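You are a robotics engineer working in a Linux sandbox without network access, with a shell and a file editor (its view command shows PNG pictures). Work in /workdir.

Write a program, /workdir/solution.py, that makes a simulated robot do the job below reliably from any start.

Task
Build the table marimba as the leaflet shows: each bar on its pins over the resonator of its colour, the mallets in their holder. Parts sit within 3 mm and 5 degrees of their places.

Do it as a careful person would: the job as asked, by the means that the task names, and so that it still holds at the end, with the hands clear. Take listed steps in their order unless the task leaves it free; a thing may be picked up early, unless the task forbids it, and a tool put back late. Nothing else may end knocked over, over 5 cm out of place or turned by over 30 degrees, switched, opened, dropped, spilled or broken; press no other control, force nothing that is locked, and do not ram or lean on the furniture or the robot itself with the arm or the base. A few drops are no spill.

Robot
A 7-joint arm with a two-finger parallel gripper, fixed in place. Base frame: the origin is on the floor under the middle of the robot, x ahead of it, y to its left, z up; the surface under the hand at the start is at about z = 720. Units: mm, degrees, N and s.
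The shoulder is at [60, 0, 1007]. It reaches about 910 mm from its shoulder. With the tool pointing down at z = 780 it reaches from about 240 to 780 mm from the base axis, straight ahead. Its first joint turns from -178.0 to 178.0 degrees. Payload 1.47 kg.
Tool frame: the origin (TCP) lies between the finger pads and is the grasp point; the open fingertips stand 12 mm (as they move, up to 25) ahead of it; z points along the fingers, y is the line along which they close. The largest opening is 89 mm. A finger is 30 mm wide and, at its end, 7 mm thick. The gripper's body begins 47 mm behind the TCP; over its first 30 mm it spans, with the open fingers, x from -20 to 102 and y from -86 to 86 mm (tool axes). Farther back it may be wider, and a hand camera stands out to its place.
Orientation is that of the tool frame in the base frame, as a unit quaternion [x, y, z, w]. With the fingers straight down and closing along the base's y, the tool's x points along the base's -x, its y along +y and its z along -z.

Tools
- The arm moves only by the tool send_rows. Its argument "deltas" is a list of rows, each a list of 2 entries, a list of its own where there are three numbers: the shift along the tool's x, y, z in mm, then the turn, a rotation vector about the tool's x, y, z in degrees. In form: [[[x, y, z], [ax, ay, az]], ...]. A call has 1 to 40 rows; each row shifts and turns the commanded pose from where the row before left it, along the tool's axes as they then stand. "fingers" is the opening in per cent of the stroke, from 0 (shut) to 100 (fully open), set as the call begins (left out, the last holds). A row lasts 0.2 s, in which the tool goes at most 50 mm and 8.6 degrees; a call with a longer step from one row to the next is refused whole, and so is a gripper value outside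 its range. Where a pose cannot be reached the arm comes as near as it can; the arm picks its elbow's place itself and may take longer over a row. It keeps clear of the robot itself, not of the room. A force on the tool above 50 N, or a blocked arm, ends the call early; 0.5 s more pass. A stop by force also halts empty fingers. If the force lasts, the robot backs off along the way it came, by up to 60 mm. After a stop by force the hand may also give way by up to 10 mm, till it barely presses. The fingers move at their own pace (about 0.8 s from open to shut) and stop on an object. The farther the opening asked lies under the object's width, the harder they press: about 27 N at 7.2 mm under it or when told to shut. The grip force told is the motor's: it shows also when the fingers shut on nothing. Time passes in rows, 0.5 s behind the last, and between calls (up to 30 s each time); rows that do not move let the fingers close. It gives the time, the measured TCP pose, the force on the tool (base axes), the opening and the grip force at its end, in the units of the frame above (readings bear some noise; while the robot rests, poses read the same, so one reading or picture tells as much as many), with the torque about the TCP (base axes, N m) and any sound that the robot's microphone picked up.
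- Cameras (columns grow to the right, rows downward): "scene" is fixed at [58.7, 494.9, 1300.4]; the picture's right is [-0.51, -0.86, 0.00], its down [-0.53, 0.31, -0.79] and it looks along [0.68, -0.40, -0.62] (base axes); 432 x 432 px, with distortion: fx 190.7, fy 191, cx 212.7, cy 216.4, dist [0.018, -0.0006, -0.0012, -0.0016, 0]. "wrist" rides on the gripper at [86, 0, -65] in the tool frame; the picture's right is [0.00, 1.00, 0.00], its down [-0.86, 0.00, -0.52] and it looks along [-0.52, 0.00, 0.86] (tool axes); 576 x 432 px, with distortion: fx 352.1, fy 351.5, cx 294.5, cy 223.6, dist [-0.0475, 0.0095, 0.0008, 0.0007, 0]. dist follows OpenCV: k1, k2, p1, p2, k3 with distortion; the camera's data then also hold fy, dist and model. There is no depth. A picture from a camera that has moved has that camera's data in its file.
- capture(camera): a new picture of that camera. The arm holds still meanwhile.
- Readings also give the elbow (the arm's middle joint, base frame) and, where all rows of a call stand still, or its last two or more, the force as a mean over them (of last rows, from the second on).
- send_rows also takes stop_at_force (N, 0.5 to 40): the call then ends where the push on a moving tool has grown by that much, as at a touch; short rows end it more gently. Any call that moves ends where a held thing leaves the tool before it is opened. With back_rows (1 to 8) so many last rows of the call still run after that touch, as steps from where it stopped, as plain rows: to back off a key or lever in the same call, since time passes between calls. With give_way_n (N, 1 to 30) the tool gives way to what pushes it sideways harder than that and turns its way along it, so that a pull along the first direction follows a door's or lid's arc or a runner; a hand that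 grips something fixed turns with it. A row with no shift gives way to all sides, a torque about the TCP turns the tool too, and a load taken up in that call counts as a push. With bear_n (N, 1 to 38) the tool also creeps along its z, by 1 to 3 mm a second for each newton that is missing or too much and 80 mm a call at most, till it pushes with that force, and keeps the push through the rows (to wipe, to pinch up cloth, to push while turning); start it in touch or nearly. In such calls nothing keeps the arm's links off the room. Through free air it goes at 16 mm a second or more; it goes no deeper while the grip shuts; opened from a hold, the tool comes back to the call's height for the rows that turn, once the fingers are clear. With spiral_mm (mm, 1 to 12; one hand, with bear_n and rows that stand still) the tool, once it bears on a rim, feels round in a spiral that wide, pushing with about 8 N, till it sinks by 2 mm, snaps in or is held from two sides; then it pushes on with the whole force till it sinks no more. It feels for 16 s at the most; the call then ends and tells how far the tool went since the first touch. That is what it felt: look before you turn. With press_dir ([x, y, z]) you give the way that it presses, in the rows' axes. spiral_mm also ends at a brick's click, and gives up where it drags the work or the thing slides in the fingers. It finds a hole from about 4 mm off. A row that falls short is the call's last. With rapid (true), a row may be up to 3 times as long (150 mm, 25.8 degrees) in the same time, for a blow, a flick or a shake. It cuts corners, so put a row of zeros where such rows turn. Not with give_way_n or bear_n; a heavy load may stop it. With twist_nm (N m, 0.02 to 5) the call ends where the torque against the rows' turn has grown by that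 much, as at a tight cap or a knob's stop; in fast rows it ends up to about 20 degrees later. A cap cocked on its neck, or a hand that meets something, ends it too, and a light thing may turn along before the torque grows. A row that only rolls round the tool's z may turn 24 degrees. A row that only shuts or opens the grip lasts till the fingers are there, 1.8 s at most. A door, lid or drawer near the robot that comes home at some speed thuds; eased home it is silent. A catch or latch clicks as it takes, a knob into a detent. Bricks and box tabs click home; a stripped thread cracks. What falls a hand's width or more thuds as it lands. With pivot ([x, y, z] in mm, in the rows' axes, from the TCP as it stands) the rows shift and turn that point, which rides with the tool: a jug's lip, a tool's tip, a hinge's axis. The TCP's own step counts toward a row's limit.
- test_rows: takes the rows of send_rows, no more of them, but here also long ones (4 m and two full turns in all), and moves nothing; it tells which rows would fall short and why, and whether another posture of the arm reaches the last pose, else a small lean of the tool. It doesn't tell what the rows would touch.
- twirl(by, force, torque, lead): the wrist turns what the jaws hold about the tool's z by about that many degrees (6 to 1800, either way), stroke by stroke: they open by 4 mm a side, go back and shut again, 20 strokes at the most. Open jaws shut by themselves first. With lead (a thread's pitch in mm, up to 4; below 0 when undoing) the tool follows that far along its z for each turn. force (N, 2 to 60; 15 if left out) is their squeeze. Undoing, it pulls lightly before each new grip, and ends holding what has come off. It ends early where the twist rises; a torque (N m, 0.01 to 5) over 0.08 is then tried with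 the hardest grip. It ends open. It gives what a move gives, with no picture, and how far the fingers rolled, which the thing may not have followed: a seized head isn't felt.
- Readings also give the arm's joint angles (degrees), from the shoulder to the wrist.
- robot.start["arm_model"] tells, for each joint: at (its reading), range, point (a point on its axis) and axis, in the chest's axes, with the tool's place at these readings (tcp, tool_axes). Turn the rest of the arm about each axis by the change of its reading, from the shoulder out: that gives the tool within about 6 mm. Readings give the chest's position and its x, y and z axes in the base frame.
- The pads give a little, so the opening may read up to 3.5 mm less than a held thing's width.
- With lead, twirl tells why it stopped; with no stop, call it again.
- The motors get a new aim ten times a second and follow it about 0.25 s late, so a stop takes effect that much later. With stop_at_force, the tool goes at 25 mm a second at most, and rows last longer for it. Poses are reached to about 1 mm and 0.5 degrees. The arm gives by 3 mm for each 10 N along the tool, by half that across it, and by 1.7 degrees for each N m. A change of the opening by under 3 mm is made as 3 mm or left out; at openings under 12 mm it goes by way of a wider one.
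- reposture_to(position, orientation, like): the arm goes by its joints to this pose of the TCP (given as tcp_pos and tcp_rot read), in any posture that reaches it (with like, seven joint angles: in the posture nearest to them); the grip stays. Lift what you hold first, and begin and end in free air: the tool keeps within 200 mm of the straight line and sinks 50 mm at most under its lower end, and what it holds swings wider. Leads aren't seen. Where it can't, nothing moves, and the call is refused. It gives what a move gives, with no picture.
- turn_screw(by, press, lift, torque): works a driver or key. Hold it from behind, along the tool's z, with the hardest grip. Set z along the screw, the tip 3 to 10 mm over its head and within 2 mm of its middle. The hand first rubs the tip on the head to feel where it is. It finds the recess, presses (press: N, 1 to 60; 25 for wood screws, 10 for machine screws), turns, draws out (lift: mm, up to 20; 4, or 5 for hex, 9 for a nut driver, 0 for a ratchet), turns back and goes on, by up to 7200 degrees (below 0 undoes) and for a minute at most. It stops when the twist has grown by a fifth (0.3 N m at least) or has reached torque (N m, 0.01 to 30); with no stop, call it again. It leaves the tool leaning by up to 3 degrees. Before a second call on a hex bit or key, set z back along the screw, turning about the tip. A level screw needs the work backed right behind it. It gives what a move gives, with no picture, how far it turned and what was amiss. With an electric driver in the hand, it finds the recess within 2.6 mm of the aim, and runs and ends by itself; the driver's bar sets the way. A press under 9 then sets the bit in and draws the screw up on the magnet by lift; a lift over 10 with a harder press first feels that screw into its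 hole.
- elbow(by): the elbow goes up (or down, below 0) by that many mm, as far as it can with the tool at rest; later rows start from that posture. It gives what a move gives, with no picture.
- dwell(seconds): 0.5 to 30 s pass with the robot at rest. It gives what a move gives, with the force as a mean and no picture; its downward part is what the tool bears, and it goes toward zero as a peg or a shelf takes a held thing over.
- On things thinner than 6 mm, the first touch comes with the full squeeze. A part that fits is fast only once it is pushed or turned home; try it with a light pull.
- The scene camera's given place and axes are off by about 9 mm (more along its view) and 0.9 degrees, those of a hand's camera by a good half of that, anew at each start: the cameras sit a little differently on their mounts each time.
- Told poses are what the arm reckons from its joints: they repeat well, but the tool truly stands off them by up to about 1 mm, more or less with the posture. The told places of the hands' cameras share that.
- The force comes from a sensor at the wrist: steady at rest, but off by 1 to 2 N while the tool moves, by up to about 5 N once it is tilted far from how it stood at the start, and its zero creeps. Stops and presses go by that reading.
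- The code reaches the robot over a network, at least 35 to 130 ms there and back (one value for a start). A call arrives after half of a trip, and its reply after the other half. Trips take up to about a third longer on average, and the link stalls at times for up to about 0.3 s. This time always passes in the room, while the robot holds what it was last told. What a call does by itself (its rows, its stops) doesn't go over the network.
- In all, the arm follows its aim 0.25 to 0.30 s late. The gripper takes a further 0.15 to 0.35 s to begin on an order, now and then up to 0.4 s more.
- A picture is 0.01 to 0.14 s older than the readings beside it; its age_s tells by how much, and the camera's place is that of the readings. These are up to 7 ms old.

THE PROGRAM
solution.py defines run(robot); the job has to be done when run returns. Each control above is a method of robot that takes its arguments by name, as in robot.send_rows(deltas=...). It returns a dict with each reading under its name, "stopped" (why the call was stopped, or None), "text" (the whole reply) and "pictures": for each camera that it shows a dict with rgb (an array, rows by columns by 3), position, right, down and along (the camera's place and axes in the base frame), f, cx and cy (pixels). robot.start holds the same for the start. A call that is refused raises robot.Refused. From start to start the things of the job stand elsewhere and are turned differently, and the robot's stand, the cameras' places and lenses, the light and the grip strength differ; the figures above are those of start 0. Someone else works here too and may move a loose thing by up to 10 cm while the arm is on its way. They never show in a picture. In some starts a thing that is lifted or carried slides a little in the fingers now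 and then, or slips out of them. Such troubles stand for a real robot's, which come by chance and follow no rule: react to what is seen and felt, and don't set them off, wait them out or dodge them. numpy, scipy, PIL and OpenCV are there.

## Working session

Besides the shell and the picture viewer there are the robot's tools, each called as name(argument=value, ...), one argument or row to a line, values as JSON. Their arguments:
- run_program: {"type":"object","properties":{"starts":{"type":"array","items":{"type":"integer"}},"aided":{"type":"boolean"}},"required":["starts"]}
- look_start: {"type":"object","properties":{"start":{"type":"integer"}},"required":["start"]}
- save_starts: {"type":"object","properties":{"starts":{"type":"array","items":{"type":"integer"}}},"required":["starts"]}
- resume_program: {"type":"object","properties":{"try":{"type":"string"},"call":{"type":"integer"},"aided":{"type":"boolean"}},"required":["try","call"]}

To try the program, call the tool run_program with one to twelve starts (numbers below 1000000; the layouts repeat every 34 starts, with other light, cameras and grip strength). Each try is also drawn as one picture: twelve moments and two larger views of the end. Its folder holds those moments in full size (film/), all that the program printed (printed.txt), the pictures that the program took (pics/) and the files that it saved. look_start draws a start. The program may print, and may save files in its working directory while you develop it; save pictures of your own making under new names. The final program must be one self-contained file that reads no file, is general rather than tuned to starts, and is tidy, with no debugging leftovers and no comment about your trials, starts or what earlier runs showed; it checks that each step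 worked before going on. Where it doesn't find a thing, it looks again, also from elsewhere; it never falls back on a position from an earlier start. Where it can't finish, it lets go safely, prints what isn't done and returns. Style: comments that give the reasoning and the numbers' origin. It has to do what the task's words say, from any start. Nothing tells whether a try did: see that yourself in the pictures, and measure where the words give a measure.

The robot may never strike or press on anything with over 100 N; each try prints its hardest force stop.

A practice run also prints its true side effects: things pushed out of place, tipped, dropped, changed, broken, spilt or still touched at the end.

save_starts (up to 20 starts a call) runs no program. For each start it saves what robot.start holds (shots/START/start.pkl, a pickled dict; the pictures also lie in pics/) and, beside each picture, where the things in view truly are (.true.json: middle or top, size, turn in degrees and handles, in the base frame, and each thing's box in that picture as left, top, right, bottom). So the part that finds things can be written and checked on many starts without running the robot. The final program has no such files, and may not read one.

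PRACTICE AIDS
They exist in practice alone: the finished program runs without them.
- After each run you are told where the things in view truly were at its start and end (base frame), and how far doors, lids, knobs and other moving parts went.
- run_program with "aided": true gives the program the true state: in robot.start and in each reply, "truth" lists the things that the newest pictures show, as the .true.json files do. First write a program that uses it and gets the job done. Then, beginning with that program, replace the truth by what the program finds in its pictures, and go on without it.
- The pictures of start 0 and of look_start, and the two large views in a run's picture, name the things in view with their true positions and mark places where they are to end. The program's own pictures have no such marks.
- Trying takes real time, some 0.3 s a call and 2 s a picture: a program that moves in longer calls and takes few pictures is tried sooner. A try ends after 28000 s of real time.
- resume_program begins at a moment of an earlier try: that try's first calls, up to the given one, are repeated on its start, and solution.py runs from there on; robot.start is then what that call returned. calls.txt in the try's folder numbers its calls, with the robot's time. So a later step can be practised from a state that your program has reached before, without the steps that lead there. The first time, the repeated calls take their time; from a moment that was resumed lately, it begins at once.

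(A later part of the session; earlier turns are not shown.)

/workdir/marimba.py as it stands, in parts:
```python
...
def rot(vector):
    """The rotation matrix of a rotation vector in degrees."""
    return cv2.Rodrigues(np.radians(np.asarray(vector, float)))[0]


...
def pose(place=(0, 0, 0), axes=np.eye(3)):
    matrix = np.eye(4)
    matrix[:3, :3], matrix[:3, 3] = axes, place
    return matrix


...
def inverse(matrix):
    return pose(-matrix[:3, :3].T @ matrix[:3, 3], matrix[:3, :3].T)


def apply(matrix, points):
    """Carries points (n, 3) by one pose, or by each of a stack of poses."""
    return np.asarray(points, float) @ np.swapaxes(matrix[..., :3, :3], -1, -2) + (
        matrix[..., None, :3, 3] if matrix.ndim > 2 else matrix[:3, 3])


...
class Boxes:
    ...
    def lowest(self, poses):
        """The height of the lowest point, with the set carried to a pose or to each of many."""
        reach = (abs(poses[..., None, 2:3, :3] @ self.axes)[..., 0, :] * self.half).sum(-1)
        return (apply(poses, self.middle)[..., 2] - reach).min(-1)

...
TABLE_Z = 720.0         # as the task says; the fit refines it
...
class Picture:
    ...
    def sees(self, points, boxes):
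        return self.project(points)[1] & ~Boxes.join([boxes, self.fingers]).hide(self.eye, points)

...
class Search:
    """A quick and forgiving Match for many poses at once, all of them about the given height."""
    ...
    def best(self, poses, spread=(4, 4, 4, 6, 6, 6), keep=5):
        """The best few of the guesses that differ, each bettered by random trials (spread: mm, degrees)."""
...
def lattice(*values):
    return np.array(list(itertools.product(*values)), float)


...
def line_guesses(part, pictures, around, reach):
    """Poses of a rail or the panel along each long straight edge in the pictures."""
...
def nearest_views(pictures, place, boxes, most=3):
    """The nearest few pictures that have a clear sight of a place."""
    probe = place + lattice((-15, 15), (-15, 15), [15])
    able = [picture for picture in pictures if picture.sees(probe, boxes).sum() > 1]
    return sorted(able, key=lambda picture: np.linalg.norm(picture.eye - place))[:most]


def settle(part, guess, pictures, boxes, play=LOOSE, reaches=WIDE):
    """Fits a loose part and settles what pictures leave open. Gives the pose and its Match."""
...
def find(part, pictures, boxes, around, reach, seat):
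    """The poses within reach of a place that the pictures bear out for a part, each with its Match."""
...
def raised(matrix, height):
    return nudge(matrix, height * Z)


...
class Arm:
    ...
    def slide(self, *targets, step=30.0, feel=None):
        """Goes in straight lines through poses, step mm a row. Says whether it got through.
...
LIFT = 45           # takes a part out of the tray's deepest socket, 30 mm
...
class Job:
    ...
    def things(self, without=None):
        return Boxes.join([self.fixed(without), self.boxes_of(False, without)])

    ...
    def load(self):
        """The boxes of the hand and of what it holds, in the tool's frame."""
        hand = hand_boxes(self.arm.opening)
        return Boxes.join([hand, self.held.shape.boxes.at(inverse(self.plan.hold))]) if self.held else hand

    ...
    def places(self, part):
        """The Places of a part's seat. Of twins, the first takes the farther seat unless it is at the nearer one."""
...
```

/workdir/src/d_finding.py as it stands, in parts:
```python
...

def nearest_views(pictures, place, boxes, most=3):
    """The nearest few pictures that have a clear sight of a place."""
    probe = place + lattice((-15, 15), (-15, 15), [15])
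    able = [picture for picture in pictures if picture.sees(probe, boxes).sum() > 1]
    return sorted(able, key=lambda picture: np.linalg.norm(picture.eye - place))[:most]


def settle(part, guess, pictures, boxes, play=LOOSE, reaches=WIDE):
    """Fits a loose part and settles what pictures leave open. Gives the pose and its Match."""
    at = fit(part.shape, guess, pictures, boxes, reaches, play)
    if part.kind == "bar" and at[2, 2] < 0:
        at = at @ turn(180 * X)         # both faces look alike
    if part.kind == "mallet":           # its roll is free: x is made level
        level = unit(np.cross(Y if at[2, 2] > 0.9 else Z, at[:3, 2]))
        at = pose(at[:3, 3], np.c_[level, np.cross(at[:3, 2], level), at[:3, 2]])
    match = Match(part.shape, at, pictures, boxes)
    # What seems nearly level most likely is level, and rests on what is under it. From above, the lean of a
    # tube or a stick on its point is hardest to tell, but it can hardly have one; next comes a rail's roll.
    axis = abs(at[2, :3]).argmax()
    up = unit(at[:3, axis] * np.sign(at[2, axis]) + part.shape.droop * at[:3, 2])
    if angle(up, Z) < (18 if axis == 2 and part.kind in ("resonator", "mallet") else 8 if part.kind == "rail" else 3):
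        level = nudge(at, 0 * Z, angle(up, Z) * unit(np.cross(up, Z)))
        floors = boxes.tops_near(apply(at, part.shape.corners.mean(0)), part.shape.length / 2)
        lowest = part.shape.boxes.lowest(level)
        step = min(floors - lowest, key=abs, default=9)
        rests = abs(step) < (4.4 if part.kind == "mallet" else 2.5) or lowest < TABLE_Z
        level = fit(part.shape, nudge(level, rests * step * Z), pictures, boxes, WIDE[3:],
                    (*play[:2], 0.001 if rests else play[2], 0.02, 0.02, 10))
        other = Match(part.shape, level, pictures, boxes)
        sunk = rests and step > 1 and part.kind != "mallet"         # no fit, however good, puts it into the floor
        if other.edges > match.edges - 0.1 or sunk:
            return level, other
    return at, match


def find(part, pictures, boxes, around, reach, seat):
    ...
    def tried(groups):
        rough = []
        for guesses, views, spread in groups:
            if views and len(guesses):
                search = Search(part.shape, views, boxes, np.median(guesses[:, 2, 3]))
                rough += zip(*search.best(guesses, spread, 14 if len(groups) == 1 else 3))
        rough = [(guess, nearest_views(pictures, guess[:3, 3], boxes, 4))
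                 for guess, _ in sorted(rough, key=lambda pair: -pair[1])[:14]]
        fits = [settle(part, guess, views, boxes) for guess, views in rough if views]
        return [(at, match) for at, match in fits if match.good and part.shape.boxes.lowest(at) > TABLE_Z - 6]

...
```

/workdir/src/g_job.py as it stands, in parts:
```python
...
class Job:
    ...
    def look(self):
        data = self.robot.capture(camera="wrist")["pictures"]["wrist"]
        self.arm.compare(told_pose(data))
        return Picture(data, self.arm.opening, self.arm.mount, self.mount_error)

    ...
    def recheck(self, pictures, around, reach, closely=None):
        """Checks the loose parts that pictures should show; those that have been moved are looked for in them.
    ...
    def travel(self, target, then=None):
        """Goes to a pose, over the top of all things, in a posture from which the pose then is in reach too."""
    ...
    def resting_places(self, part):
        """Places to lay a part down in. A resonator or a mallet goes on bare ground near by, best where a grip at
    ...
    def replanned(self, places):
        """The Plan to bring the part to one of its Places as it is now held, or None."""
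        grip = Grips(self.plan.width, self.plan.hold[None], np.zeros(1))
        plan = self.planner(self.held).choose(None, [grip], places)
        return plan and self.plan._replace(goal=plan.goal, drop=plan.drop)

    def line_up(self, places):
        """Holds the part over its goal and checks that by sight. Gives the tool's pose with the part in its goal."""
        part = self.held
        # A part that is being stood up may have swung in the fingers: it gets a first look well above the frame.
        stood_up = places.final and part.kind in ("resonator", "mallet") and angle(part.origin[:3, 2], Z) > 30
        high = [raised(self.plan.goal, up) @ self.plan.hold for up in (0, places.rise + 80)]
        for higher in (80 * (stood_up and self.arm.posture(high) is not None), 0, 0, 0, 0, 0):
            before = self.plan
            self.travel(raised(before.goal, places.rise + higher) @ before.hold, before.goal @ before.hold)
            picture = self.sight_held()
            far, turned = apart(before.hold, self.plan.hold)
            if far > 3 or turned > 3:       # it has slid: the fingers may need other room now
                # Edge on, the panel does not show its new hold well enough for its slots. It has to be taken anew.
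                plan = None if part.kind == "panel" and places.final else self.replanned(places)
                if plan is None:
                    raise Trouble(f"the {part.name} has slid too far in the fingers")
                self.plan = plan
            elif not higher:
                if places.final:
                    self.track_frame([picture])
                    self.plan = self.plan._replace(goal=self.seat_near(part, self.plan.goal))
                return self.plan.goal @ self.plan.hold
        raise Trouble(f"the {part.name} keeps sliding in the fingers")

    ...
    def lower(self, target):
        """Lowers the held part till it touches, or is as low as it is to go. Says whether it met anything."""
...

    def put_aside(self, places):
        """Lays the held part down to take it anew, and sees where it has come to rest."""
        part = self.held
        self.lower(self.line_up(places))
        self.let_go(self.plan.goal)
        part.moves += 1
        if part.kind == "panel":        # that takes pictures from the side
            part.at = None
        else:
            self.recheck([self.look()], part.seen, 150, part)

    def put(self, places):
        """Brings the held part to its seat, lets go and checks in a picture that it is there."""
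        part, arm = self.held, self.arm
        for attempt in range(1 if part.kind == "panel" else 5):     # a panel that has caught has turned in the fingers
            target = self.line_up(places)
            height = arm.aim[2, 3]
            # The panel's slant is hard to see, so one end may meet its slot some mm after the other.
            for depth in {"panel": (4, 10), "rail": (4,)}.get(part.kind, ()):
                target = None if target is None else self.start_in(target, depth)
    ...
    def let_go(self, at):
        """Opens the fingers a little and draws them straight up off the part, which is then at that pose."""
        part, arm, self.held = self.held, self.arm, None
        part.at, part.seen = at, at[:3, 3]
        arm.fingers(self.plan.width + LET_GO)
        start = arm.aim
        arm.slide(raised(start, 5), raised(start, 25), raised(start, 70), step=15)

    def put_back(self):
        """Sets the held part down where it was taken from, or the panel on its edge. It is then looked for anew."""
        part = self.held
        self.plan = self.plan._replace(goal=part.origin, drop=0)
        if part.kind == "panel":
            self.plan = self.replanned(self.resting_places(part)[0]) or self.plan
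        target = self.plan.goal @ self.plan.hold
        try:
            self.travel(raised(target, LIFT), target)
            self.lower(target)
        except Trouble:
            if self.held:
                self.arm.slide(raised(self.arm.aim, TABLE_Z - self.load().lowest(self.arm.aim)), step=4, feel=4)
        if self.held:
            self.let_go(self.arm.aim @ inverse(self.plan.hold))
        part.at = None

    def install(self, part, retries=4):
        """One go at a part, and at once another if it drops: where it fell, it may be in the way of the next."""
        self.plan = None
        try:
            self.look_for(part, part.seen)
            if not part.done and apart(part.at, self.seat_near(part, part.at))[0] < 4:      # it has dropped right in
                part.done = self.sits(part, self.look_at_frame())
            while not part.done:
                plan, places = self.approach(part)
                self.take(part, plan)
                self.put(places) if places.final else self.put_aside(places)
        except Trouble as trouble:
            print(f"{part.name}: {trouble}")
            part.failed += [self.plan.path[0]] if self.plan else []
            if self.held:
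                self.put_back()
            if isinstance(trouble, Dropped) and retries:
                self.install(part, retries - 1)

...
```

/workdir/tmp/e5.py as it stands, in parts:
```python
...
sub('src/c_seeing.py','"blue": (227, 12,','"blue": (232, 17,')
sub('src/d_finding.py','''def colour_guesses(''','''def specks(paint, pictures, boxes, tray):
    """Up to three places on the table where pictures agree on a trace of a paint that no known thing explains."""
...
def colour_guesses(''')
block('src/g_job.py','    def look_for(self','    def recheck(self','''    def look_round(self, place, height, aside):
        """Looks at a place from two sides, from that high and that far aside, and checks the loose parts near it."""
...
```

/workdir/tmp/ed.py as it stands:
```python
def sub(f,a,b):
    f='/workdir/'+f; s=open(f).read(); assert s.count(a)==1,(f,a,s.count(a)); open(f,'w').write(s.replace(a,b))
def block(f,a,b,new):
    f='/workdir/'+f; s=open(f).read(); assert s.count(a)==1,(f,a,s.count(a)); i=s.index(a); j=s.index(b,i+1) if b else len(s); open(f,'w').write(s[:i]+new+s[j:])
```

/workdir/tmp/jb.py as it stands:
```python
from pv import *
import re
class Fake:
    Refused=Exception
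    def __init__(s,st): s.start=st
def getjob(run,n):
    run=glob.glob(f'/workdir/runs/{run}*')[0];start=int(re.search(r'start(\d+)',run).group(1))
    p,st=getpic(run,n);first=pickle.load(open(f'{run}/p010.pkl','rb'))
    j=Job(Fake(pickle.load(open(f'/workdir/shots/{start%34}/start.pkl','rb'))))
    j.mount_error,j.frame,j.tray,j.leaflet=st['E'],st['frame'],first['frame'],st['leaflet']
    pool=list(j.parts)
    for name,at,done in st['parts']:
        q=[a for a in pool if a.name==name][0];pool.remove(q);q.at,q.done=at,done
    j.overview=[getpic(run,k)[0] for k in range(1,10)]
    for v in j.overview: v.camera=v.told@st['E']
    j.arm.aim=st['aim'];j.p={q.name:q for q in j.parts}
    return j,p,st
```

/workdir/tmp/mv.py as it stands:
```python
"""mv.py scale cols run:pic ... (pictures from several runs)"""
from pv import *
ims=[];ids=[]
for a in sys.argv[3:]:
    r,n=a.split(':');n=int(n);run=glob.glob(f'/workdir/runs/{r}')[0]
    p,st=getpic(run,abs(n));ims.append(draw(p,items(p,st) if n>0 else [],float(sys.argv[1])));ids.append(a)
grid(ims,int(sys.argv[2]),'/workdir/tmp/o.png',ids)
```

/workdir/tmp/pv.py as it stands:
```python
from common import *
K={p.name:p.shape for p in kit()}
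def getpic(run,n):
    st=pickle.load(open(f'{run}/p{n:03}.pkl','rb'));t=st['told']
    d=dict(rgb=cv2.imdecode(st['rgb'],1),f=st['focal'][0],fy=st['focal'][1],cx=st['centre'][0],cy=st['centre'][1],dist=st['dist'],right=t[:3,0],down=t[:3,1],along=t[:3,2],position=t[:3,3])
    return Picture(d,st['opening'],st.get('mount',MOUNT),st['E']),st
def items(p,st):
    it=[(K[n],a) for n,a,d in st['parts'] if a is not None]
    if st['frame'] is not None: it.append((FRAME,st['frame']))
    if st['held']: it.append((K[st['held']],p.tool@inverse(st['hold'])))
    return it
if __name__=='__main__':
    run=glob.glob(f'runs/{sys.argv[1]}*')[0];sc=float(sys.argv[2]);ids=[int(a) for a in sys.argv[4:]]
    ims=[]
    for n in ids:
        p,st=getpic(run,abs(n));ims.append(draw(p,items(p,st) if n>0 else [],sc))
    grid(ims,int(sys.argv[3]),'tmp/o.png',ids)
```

resume_program(
  try="044_start129",
  call=180,
)

```text
start 129: the program ran to its end; ended at 1216 s after 453 calls; force stops 0; side effects: marimba apron was dropped, not set down; picture: runs/046_start129/film.png
truly, at the start (base frame, mm): red resonator middle [507.0, 209.0, 748.0], turned 1.0 degrees; red marimba bar middle [343.0, -300.0, 742.0], turned -90.0 degrees; orange resonator middle [542.0, -250.0, 777.0], turned -129.0 degrees; orange marimba bar middle [343.0, 255.0, 742.0], turned -90.0 degrees; yellow resonator middle [568.0, 431.0, 773.0], turned 172.0 degrees; yellow marimba bar middle [335.0, 490.0, 726.0], turned -101.0 degrees; green resonator middle [449.0, -365.0, 769.0], turned 43.0 degrees; green marimba bar middle [343.0, -245.0, 742.0], turned -90.0 degrees; teal resonator middle [553.0, 284.0, 765.0], turned -7.0 degrees; teal marimba bar middle [343.0, 420.0, 742.0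], turned -90.0 degrees; blue resonator middle [534.0, -325.0, 761.0], turned -179.0 degrees; blue marimba bar middle [343.0, -355.0, 742.0], turned -90.0 degrees; purple resonator middle [490.0, 365.0, 757.0], turned -90.0 degrees; purple marimba bar middle [292.0, 345.0, 742.0], turned -110.0 degrees; inlaid front panel middle [351.0, 10.0, 753.0], turned -90.0 degrees; pin rail middle [307.0, 10.0, 745.0], turned -90.0 degrees
truly, at the end (base frame, mm): red resonator middle [475.0, 149.0, 805.0], turned -90.0 degrees; red marimba bar middle [343.0, -300.0, 742.0], turned -90.0 degrees; orange resonator middle [476.0, 104.0, 809.0], turned -90.0 degrees; orange marimba bar middle [343.0, 255.0, 742.0], turned -90.0 degrees; yellow resonator middle [476.0, 59.0, 813.0], turned 180.0 degrees; yellow marimba bar middle [335.0, 490.0, 726.0], turned -101.0 degrees; green resonator middle [476.0, 14.0, 817.0], turned -90.0 degrees; green marimba bar middle [343.0, -245.0, 742.0], turned -90.0 degrees; teal resonator middle [475.0, -31.0, 821.0], turned -90.0 degrees; teal marimba bar middle [343.0, 420.0, 742.0], turned -90.0 degrees; blue resonator middle [476.0, -76.0, 825.0], turned 90.0 degrees; blue marimba bar middle [343.0, -355.0, 742.0], turned -90.0 degrees; purple resonator middle [476.0, -121.0, 829.0], turned 180.0 degrees; purple marimba bar middle [292.0, 345.0, 742.0], turned -110.0 degrees; inlaid front panel middle [301.0, 7.0, 740.0], turned -90.0 degrees; pin rail middle [276.0, 10.0, 746.0], turned -90.0 degrees
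panel: the panel slipped out of the fingers
panel: test
panel: test
panel: the panel slipped out of the fingers
panel: test
panel: test put back
panel: test
panel: test
panel: the hand finds no room to take the panel
panel: the fingers did not close on the panel as they should
panel: the fingers did not close on the panel as they should
panel: the fingers met something on their way to the panel
panel: the fingers met something on their way to the panel
panel: the fingers met something on their way to the panel
Stopped: a step of the leaflet could not be finished
Not done: panel, rail, rail, red bar, orange bar, yellow bar, green bar, teal bar, blue bar, purple bar, mallet, mallet
```

```bash
cd /workdir; grep -v "swing\|  pic\|no free way\|start_in\|approach: moved\|located; missing \[\]\|closed gently\|drew up 30" runs/046_start129/log.txt | head -90 | cut -c1-130
```

```text
[327] PANEL [350.  10. 753.] cost 1.1 w6/20 tilt 10/10 drop 0 final True hold [-4.35  0.   24.65]
[344]   took: width 5.9 27.0 F [-0.1, 0.4, -1.0]
[345]   stop: stopped in row 5: the held thing left the tool; the commanded pose is now the measured one F [-0.2, 0.6, -0.2] T [-0
[345]   ! travel the panel slipped out of the fingers
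[345]   ! line_up the panel slipped out of the fingers
[355] PANEL [371.  14. 744.] cost 9.8 w6/46S tilt 24/20 drop 0 final False hold [-18.34  -0.   -38.96]
[378]   took: width 5.9 27.1 F [0.3, 0.4, -0.8]
[385]   held: change [-1.15  0.15 -3.17  0.08  0.    0.16] edges 0.84 paint 1.00 n 28
[386]   held: change [ 0.1  -0.01  0.29 -0.01 -0.   -0.03] edges 0.81 paint 1.00 n 28
[390]   lowered [ 0.49  0.53  0.56 -0.03  0.17 -0.2 ] F [-0.3, 0.8, 0.8] T [0.01, -0.08, 0.08]
[405] PANEL [374. -10. 753.] cost 1.1 w6/20 tilt 10/10 drop 0 final True hold [-4.35  0.   24.65]
[421]   took: width 5.9 26.6 F [-0.2, 0.6, -0.8]
[425]   held: change [-0.13  0.04 -0.76  0.04  0.    0.18] edges 0.75 paint 1.00 n 12
[429]   stop: stopped in row 11: the held thing left the tool; the commanded pose is now the measured one F [-0.1, 0.5, 0.2] T [-0
[432] TEST DROP -131 101
[443] PANEL [333.  16. 745.] cost 5.5 w6/33S tilt 16/0 drop 0 final False hold [ 0.   -0.   33.03]
[466]   took: width 5.9 27.5 F [0.0, 0.1, -0.7]
[467]   held: change [ 0.   -0.12  1.59 -0.02  0.    0.13] edges 0.76 paint 1.00 n 13
[471]   lowered [ 0.26  0.39  1.64 -0.24 -0.1   0.09] F [0.0, 0.6, 0.2] T [-0.19, -0.02, 0.01]
[486]   located; missing ['panel']
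[497]   located; missing ['panel']
[526]   located; missing ['panel']
[558] PANEL [374.  30. 753.] cost 1.1 w6/20 tilt 10/10 drop 0 final True hold [ 4.35  0.   24.65]
[581]   took: width 5.9 27.2 F [0.6, 0.2, -1.1]
[588]   held: change [-0.12  0.04 -0.7   0.05  0.    0.23] edges 0.75 paint 1.00 n 12
[592]   text: t axes: [[1.0, 0.0, 0.0], [0.0, 1.0, 0.0], [0.0, 0.0, 1.0]] heard: thud
[594] TEST DROP -128 165
[604] PANEL [375.   6. 744.] cost 9.7 w6/46S tilt 25/20 drop 0 final False hold [ -3.66   0.   -38.96]
[628]   took: width 5.9 27.6 F [-0.2, 0.5, -1.2]
[629]   held: change [ 7.02 -3.69 19.28 -0.53 -0.    0.16] edges 0.59 paint 0.58 n 33
[630]   held: change [-2.47  1.08 -6.83  0.26  0.    0.25] edges 0.50 paint 1.00 n 24
[631]   stop: stopped in row 1: the held thing left the tool; the commanded pose is now the measured one F [0.1, 0.6, -0.2] T [-0.
[631]   ! travel the panel slipped out of the fingers
[631]   ! line_up the panel slipped out of the fingers
[642] PANEL [377.  10. 753.] cost 1.1 w6/20 tilt 10/10 drop 0 final True hold [ 4.35  0.   24.65]
[659]   took: width 5.9 27.0 F [-0.3, 0.4, -0.3]
[666]   held: change [-0.1   0.03 -0.58  0.03  0.    0.17] edges 0.69 paint 1.00 n 12
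[670]   text: t axes: [[1.0, 0.0, 0.0], [0.0, 1.0, 0.0], [0.0, 0.0, 1.0]] heard: thud
[672] TEST DROP -109 166
[681] PANEL [357.  16. 747.] cost 13.8 w6/43S tilt 28/20 drop 0 final False hold [ -3.66   0.   -41.96]
[704]   took: width 5.9 27.2 F [-0.4, 0.7, -1.5]
[706]   held: change [ 6.74 -3.76 18.51 -0.54 -0.    0.17] edges 0.57 paint 0.63 n 31
[707]   held: change [ 0.2  -0.11  0.53  0.02  0.    0.1 ] edges 0.58 paint 0.62 n 29
[711]   lowered [ 0.71  0.36 -4.53  0.21 -0.04 -0.2 ] F [-0.2, 0.9, -0.4] T [-0.12, -0.08, 0.02]
[725] PANEL [378.  10. 753.] cost 1.1 w6/20 tilt 10/10 drop 0 final True hold [-4.35  0.   24.65]
[742]   took: width 5.9 27.1 F [-0.4, 0.5, -0.5]
[746]   held: change [-0.04  0.02 -0.22  0.04  0.    0.23] edges 0.62 paint 1.00 n 12
[746] TEST PUT BACK
[755]   lowered [ 0.16  0.25  0.53 -0.06  0.   -0.18] F [-0.1, 0.8, 0.0] T [-0.13, -0.07, 0.04]
[770] PANEL [374.  10. 753.] cost 1.1 w6/20 tilt 10/10 drop 0 final True hold [ 4.35  0.   24.65]
[786]   took: width 5.9 27.2 F [0.3, 0.7, -0.6]
[793]   held: change [-0.11  0.04 -0.63  0.04  0.    0.2 ] edges 0.75 paint 1.00 n 12
[797]   text: t axes: [[1.0, 0.0, 0.0], [0.0, 1.0, 0.0], [0.0, 0.0, 1.0]] heard: thud
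[799] TEST DROP -135 197
[809] PANEL [328.  10. 756.] cost 7.7 w6/41S tilt 8/0 drop 0 final False hold [22.   -0.   33.03]
[833]   took: width 5.9 27.7 F [0.2, 0.1, -0.8]
[841]   held: change [ 0.    0.16 -2.43  0.02  0.    0.04] edges 0.67 paint 1.00 n 11
[845]   lowered [ 0.48 -0.01  1.46 -0.16  0.02 -0.15] F [0.4, 1.3, 0.8] T [-0.34, 0.08, -0.01]
[859]   located; missing ['panel']
[870]   located; missing ['panel']
[899] PANEL [374.  28. 753.] cost 1.1 w6/20 tilt 10/10 drop 0 final True hold [-4.35  0.   24.65]
[922]   took: width 5.9 26.8 F [0.6, 0.6, -0.4]
[929]   held: change [-0.1   0.04 -0.58  0.04  0.    0.22] edges 0.69 paint 1.00 n 12
[934] TEST DROP -114 171
[944] PANEL [333.   7. 746.] NO PLAN
[944]   ! approach the hand finds no room to take the panel
[971] PANEL [334.   7. 746.] cost 5.5 w48/62 tilt 13/10 drop 0 final False hold [18.3  20.96  0.  ]
[995] PANEL [333.   7. 747.] cost 5.1 w48/62 tilt 13/10 drop 0 final False hold [18.3  20.96  0.  ]
[1016]   ! take the fingers did not close on the panel as they should
[1039] PANEL [316.   7. 750.] cost 5.4 w48/62 tilt 16/10 drop 0 final False hold [-18.3   20.96   0.  ]
[1056]   stop: stopped in row 1: the held thing left the tool; the commanded pose is now the measured one F [0.3, 1.1, 0.1] T [-0.
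[1059]   ! take the fingers did not close on the panel as they should
[1082]   located; missing ['rail', 'rail']
[1082] PANEL [299.   7. 740.] cost 10.1 w6/46S tilt 21/20 drop 0 final False hold [-18.34   0.    38.96]
[1102]   located; missing ['rail', 'rail']
[1106]   FELT [-0.13  0.78 -6.3 ] tool-axes dF dT [-0.09  0.34 -1.13  0.02 -0.05 -0.01] at [[0.02, 1.0, 0.03, -181.12], [0.94, -0.
[1108]   ! take the fingers met something on their way to the panel
[1130]   located; missing ['rail', 'rail']
[1130] PANEL [299.   7. 741.] cost 10.4 w6/46S tilt 21/20 drop 0 final False hold [-18.34  -0.    38.96]
[1148]   located; missing ['rail', 'rail']
[1153]   FELT [ 1.04  0.21 -6.54] tool-axes dF dT [-0.29 -0.43 -0.38 -0.    0.05 -0.03] at [[-0.04, -0.99, 0.09, -183.33], [-0.94,
[1154]   ! take the fingers met something on their way to the panel
[1179]   located; missing ['rail', 'rail']
[1179] PANEL [300.   7. 741.] cost 10.8 w6/46S tilt 20/20 drop 0 final False hold [41.34  0.   38.96]
[1196]   located; missing ['rail', 'rail']
[1200]   FELT [  0.32   0.36 -13.99] tool-axes dF dT [-0.62 -0.76 -1.73 -0.07 -0.04  0.04] at [[0.03, -1.0, 0.08, -184.28], [-0.94
[1202]   ! take the fingers met something on their way to the panel
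[1216] cpu 195 pictures 135
```

```bash
cd /workdir; export OMP_NUM_THREADS=1 OPENBLAS_NUM_THREADS=1; grep "^\[\(47[0-9]\|48[0-9]\|629\|70[67]\|9[4-9][0-9]\|10[0-6][0-9]\)\]" runs/046_start129/log.txt | grep -v "swing\|no free" | cut -c1-140
```

```text
[471]   lowered [ 0.26  0.39  1.64 -0.24 -0.1   0.09] F [0.0, 0.6, 0.2] T [-0.19, -0.02, 0.01]
[478]   pic 21 lag [0.04 0.5  0.1  0.   0.1  0.04] q [ 27. -39.   0. 147. -18.  49. -26.]
[482]   pic 22 lag [-0.08 -0.52  0.24 -0.14 -0.13  0.15] q [ -18.  -36.   -3.  144.   25.   72. -164.]
[486]   pic 23 lag [ 0.11  0.3   0.46 -0.06  0.13  0.11] q [-32. -37.   0. 142.  19.  54.  22.]
[486]   located; missing ['panel']
[629]   pic 48 lag [ 0.2   0.39 -0.08 -0.15 -0.31  0.34] q [ 17. -11.  -5. 156. -31.  43. -54.]
[629]   held: change [ 7.02 -3.69 19.28 -0.53 -0.    0.16] edges 0.59 paint 0.58 n 33
[706]   pic 59 lag [ 0.92 -0.1   0.04  0.06 -0.12  0.02] q [ 68. -19. -57. 154. -47.  53. -43.]
[706]   held: change [ 6.74 -3.76 18.51 -0.54 -0.    0.17] edges 0.57 paint 0.63 n 31
[707]   pic 60 lag [ 0.95  0.09 -0.57  0.04 -0.05  0.02] q [ 67. -22. -55. 151. -45.  58. -44.]
[707]   held: change [ 0.2  -0.11  0.53  0.02  0.    0.1 ] edges 0.58 paint 0.62 n 29
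[940]   pic 92 lag [-0.28  0.02  0.13 -0.17  0.1   0.22] q [ -18.  -35.   -2.  143.   25.   73. -164.]
[944]   pic 93 lag [ 0.31 -0.32 -0.53 -0.27  0.19  0.19] q [-32. -37.   1. 142.  19.  54.  22.]
[944]   located; missing []
[944] PANEL [333.   7. 746.] NO PLAN
[944]   ! approach the hand finds no room to take the panel
[952]   pic 94 lag [-0.17  0.35 -0.5  -0.31 -0.02  0.32] q [ 27. -40.   0. 147. -18.  49. -26.]
[956]   pic 95 lag [ 0.04 -0.37 -0.07 -0.14 -0.13  0.14] q [ -18.  -36.   -3.  144.   25.   72. -164.]
[960]   pic 96 lag [-0.09 -0.65  0.04 -0.12 -0.05  0.18] q [-32. -37.   0. 142.  19.  54.  22.]
[963]   pic 97 lag [-0.53  0.39  0.34 -0.33  0.02  0.13] q [ 27. -40.   1. 147. -18.  49. -26.]
[967]   pic 98 lag [-0.36  0.26 -0.26 -0.27 -0.01 -0.06] q [ -18.  -36.   -2.  144.   25.   72. -164.]
[971]   pic 99 lag [ 0.07  0.39 -0.08 -0.15  0.14 -0.09] q [-33. -37.   1. 142.  19.  54.  22.]
[971]   located; missing []
[971] PANEL [334.   7. 746.] cost 5.5 w48/62 tilt 13/10 drop 0 final False hold [18.3  20.96  0.  ]
[983]   pic 100 lag [-0.61 -0.04  0.48 -0.12 -0.04  0.09] q [  7. -17.   0. 156. -13.  50. -74.]
[987]   pic 101 lag [-0.16  0.22 -0.13 -0.13  0.06  0.04] q [ 27. -40.   0. 147. -18.  49. -26.]
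[990]   pic 102 lag [ 0.04 -0.23  0.05 -0.03  0.12 -0.13] q [ -18.  -36.   -2.  143.   25.   73. -164.]
[995]   pic 103 lag [-0.34 -0.22  0.25 -0.13  0.14  0.1 ] q [-33. -37.   1. 142.  19.  54.  22.]
[995]   located; missing []
[995] PANEL [333.   7. 747.] cost 5.1 w48/62 tilt 13/10 drop 0 final False hold [18.3  20.96  0.  ]
[1007]   pic 104 lag [-0.47 -0.15  0.73 -0.12  0.18  0.19] q [  7. -16.  -0. 155. -12.  51. -75.]
[1007]   approach: moved [-0.37 -0.78  0.95  0.47 -0.31 -0.06]
[1016]   ! take the fingers did not close on the panel as they should
[1020]   pic 105 lag [ 0.09  0.5  -0.48 -0.23  0.29  0.2 ] q [ 27. -39.   0. 147. -18.  49. -27.]
[1024]   pic 106 lag [-0.15  0.29 -0.24  0.03  0.01  0.09] q [ -18.  -36.   -3.  144.   25.   72. -164.]
[1028]   pic 107 lag [ 0.08 -0.25 -0.41 -0.02  0.07  0.03] q [-32. -37.   0. 142.  19.  54.  22.]
[1031]   pic 108 lag [-0.46  0.21  0.05 -0.13 -0.13  0.38] q [ 27. -40.   0. 148. -18.  49. -26.]
[1034]   pic 109 lag [ 0.1  -0.03 -0.06 -0.28  0.08 -0.22] q [ -18.  -36.   -2.  144.   25.   72. -164.]
[1039]   pic 110 lag [ 0.14  0.06 -0.32 -0.25  0.09 -0.12] q [-32. -37.   1. 142.  19.  54.  23.]
[1039]   located; missing []
[1039] PANEL [316.   7. 750.] cost 5.4 w48/62 tilt 16/10 drop 0 final False hold [-18.3   20.96   0.  ]
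[1050]   pic 111 lag [-0.19 -0.29 -0.6   0.07  0.01 -0.02] q [  7. -15.  -1. 154. -11.  55. 103.]
[1050]   approach: moved [-0.09  0.01 -0.1  -0.   -0.04  0.  ]
[1056]   stop: stopped in row 1: the held thing left the tool; the commanded pose is now the measured one F [0.3, 1.1, 0.1] T [-0.17, 0.02, 
[1059]   ! take the fingers did not close on the panel as they should
[1064]   pic 112 lag [-0.5   0.08  0.16 -0.21 -0.21 -0.09] q [ 28. -40.   0. 147. -18.  49. -26.]
[1067]   pic 113 lag [-0.33 -0.72 -0.12 -0.08  0.05  0.11] q [ -18.  -36.   -3.  144.   25.   72. -164.]
```

```bash
cd /workdir; export OMP_NUM_THREADS=1 OPENBLAS_NUM_THREADS=1; python tmp/mv.py 0.85 3 046_start129:-21 046_start129:-22 046_start129:-23 046_start129:48 046_start129:104 046_start129:106
```

```text
(no output)
```

View /workdir/tmp/o.png

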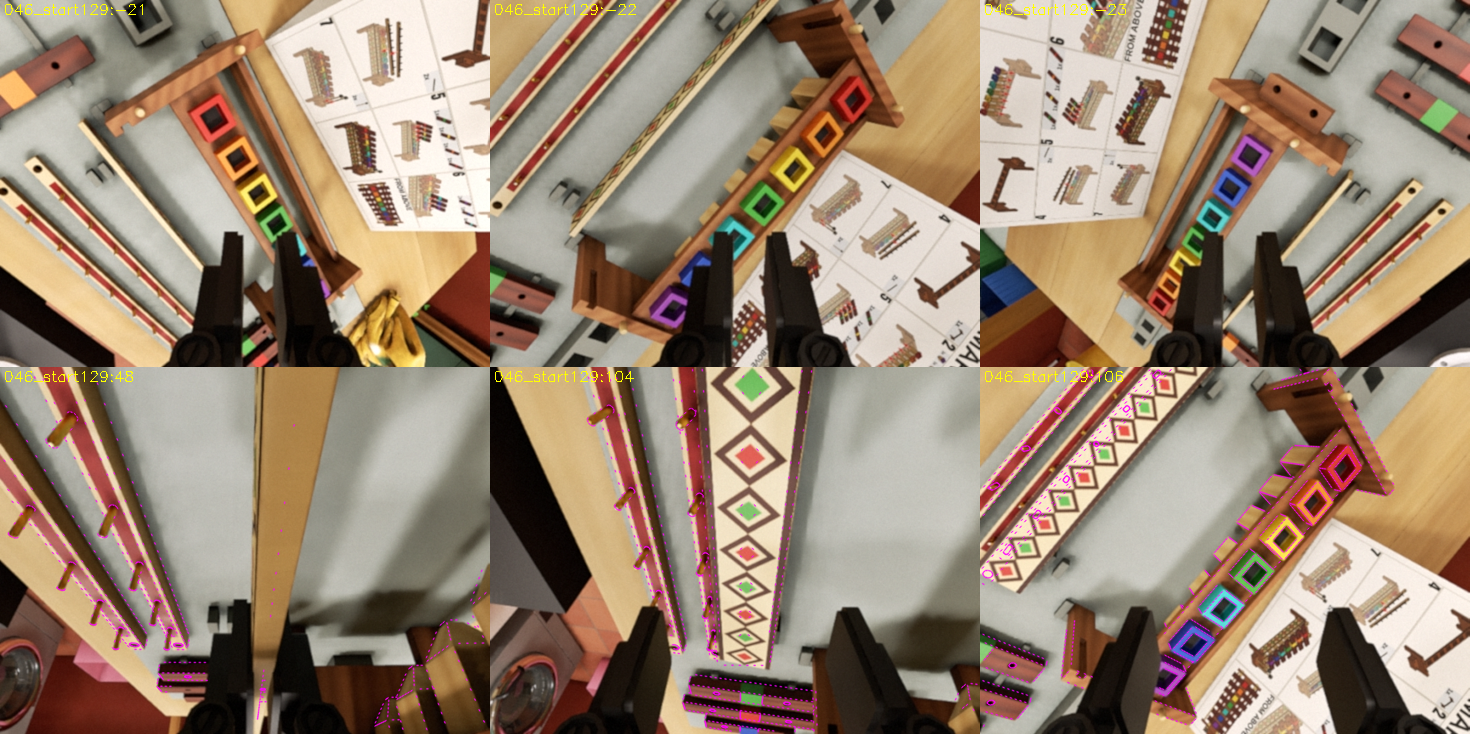

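```bash
cd /workdir/tmp; export OMP_NUM_THREADS=1 OPENBLAS_NUM_THREADS=1; grep -B4 "missing \['panel'\]" ../runs/046_start129/log.txt | grep "pic\|missing" | cut -c1-30 | tr '\n' ' '; cat > t64.py <<'E'
from jb import *
j,p,st=getjob('044_start129',38)
for ks in ((21,22,23),(74,75,76)):
    st2=pickle.load(open(f'/workdir/runs/046_start129/p{ks[-1]+1:03}.pkl','rb'))
    pics=[getpic('/workdir/runs/046_start129',k)[0] for k in ks]
    j.frame=st2['frame']
    for q,(n,at,d) in zip(j.parts,st2['parts']): q.at,q.done=at,d
    part=j.p['panel'];part.at=None;part.done=False;boxes=j.things()
    g=line_guesses(part,pics,j.frame[:3,3],250);print(len(g))
    s=Search(part.shape,pics,boxes,np.median(g[:,2,3]))
    G=list(zip(*s.best(g,(5,5,2,1,1,1),14)))[:5]+[(j.tray@pose((-100,y,33),rot(90*Z)),0) for y in (0,5,10,15,20,25,30)]
    for gg,sc in G:
        at,m=settle(part,gg,pics,boxes)
        print(round(sc,2),(inverse(j.tray)@at)[:3,3].round(1),m.good,round(m.edges,2),round(m.paint,2),round(m.ends,2),m.count)
E
python t64.py
```

```text
[478]   pic 21 lag [0.04 0.5   [482]   pic 22 lag [-0.08 -0.5 [486]   pic 23 lag [ 0.11  0.3 [486]   located; missing ['pan [492]   pic 24 lag [-0.2   0.0 [497]   pic 25 lag [-0.24  0.0 [497]   located; missing ['pan [519]   pic 30 lag [-0.17 -0.1 [521]   pic 31 lag [ 0.   -0.3 [522]   pic 32 lag [-0.24 -0.1 [526]   pic 33 lag [-0.13  0.1 [526]   located; missing ['pan [851]   pic 76 lag [-0.07  0.9 [855]   pic 77 lag [-0.42  0.2 [859]   pic 78 lag [ 0.12 -0.0 [859]   located; missing ['pan [866]   pic 79 lag [-0.31 -0.3 [870]   pic 80 lag [-0.17 -0.0 [870]   located; missing ['pan 13607
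1.7 [-100.3   15.2   33. ] True 0.97 1.0 0.75 258
1.69 [-100.3   15.1   33. ] True 0.97 1.0 0.79 258
1.69 [-100.3   15.1   33. ] True 0.97 1.0 0.79 258
1.69 [-100.3   15.2   33. ] True 0.97 1.0 0.79 258
1.68 [-100.3   15.2   33. ] True 0.97 1.0 0.75 258
0 [-100.3    2.8   33. ] True 0.87 1.0 0.04 266
0 [-100.3   15.1   33. ] True 0.97 1.0 0.79 258
0 [-100.3   15.2   33. ] True 0.97 1.0 0.75 258
0 [-100.3   15.1   33. ] True 0.97 1.0 0.75 258
0 [-100.3   15.1   33. ] True 0.97 1.0 0.75 258
0 [-100.3   15.1   33. ] True 0.97 1.0 0.79 258
0 [-100.3   33.3   33. ] True 0.89 0.99 0.22 255
8025
1.46 [-157.7   -0.1   18.1] False 0.36 0.65 0.43 269
1.44 [-163.    31.1   37.2] False 0.58 0.42 0.0 287
1.41 [-180.4   62.6   32.2] False 0.5 0.72 0.21 310
1.39 [-181.9  -41.7   39.6] False 0.49 0.85 0.27 216
1.39 [-162.8   -2.5   37.9] False 0.58 0.46 0.3 273
0 [-98.5  -1.   47. ] False 0.53 0.81 0.2 117
0 [-96.9   4.1  48.1] False 0.58 0.84 0.15 153
0 [-87.7  12.3  46.3] False 0.4 0.82 0.31 205
0 [-98.3  17.7  47. ] True 0.57 0.92 0.0 119
0 [-99.   12.   43.5] False 0.46 0.91 0.4 124
0 [-97.   25.   46.8] True 0.61 0.81 0.0 152
0 [-98.3  32.5  47. ] False 0.56 0.85 0.0 123
```

```bash
cd /workdir/tmp; export OMP_NUM_THREADS=1 OPENBLAS_NUM_THREADS=1; cat > t64.py <<'E'
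from jb import *
j,p,st=getjob('044_start129',38)
for ks in ((21,22,23),(76,77,78)):
    st2=pickle.load(open(f'/workdir/runs/046_start129/p{ks[-1]+1:03}.pkl','rb'))
    pics=[getpic('/workdir/runs/046_start129',k)[0] for k in ks]
    j.frame=st2['frame']
    for q,(n,at,d) in zip(j.parts,st2['parts']): q.at,q.done=at,d
    part=j.p['panel'];part.at=None;part.done=False;boxes=j.things()
    print([pics.index(v) for v in nearest_views(pics,j.frame[:3,3],boxes,5)],[pics.index(v) for v in nearest_views(pics,apply(j.tray,(-100,15,33)),boxes,5)])
    for at,m in find(part,pics,boxes,j.frame[:3,3],250,j.places(part).goals[0])[:3]:
        print((inverse(j.tray)@at)[:3,3].round(1),m.good,round(m.edges,2),round(m.paint,2),round(m.ends,2),m.count)
    at,m=settle(part,j.tray@pose((-100,15,33),rot(90*Z)),nearest_views(pics,apply(j.tray,(-100,15,33)),boxes,5),boxes)
    print('>',(inverse(j.tray)@at)[:3,3].round(1),m.good,round(m.edges,2),round(m.paint,2),round(m.ends,2),m.count)
E
python t64.py
```

```text
[1, 0, 2] [1, 0]
> [-100.4   14.9   33. ] True 0.96 1.0 0.5 186
[1, 0, 2] [1, 0]
> [-100.3   13.5   33. ] True 0.96 1.0 0.45 189
```

```bash
cd /workdir/tmp; export OMP_NUM_THREADS=1 OPENBLAS_NUM_THREADS=1; cat > e1.py <<'E'
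from ed import *
block('src/d_finding.py','def nearest_views(','def settle(','''def nearest_views(pictures, place, boxes, most=3, along=0 * X):
    """The nearest few pictures that have a clear sight of a place, or of a place that far along from it either way."""
    probes = [place + way * along + lattice((-15, 15), (-15, 15), [15]) for way in (0, 1, -1)[:1 + 2 * along.any()]]
    able = [picture for picture in pictures if any(picture.sees(probe, boxes).sum() > 1 for probe in probes)]
    return sorted(able, key=lambda picture: np.linalg.norm(picture.eye - place))[:most]


''')
sub('src/d_finding.py','''        rough = [(guess, nearest_views(pictures, guess[:3, 3], boxes, 4))
''','''        to_end = 140 * (part.kind in ("rail", "panel"))     # a long part needs views of its ends too
        rough = [(guess, nearest_views(pictures, guess[:3, 3], boxes, 4, to_end * guess[:3, 0]))
''')
block('src/g_job.py','    def put_aside(self, places):','    def put(self, places):','''    def put_aside(self, places):
        """Lays the held part down to take it anew, and sees where it has come to rest."""
        part = self.held
        part.moves += 1
        if part.kind == "panel":        # neither its hold nor its place can be told from straight above
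            self.set_down()
        else:
            self.lower(self.line_up(places))
            self.let_go(self.plan.goal)
            self.recheck([self.look()], part.seen, 150, part)

''')
block('src/g_job.py','    def put_back(self):','    def install(','''    def set_down(self):
        """Sets the held part down by feel in its goal, or else on what is below. It is then looked for anew."""
        part, target = self.held, self.plan.goal @ self.plan.hold
        try:
            self.travel(raised(target, LIFT), target)
            self.lower(target)
        except Trouble:
            if self.held:
                self.arm.slide(raised(self.arm.aim, TABLE_Z - self.load().lowest(self.arm.aim)), step=4, feel=4)
        if self.held:
            self.let_go(self.arm.aim @ inverse(self.plan.hold))
        part.at = None

    def put_back(self):
        """Sets the held part down where it was taken from, or the panel on its edge."""
        self.plan = self.plan._replace(goal=self.held.origin, drop=0)
        if self.held.kind == "panel":
            self.plan = self.replanned(self.resting_places(self.held)[0]) or self.plan
        self.set_down()

''')
sub('src/g_job.py','''plan = None if part.kind == "panel" and places.final else''','''plan = None if part.kind == "panel" else''')
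E
python e1.py; cd ..; ./mk.sh; cd tmp; python t64.py
```

```text
[1, 0, 2] [1, 0]
[-100.3   15.2   33. ] True 0.97 1.0 0.75 258
[-100.3   15.1   33. ] True 0.97 1.0 0.79 258
[-100.3   15.1   33. ] True 0.97 1.0 0.79 258
> [-100.4   14.9   33. ] True 0.96 1.0 0.5 186
[1, 0, 2] [1, 0]
[-100.2   13.9   33. ] True 0.97 1.0 0.75 261
[-100.2   14.    33. ] True 0.96 1.0 0.71 261
[-100.2   14.    33. ] True 0.96 1.0 0.71 261
> [-100.3   13.5   33. ] True 0.96 1.0 0.45 189
```

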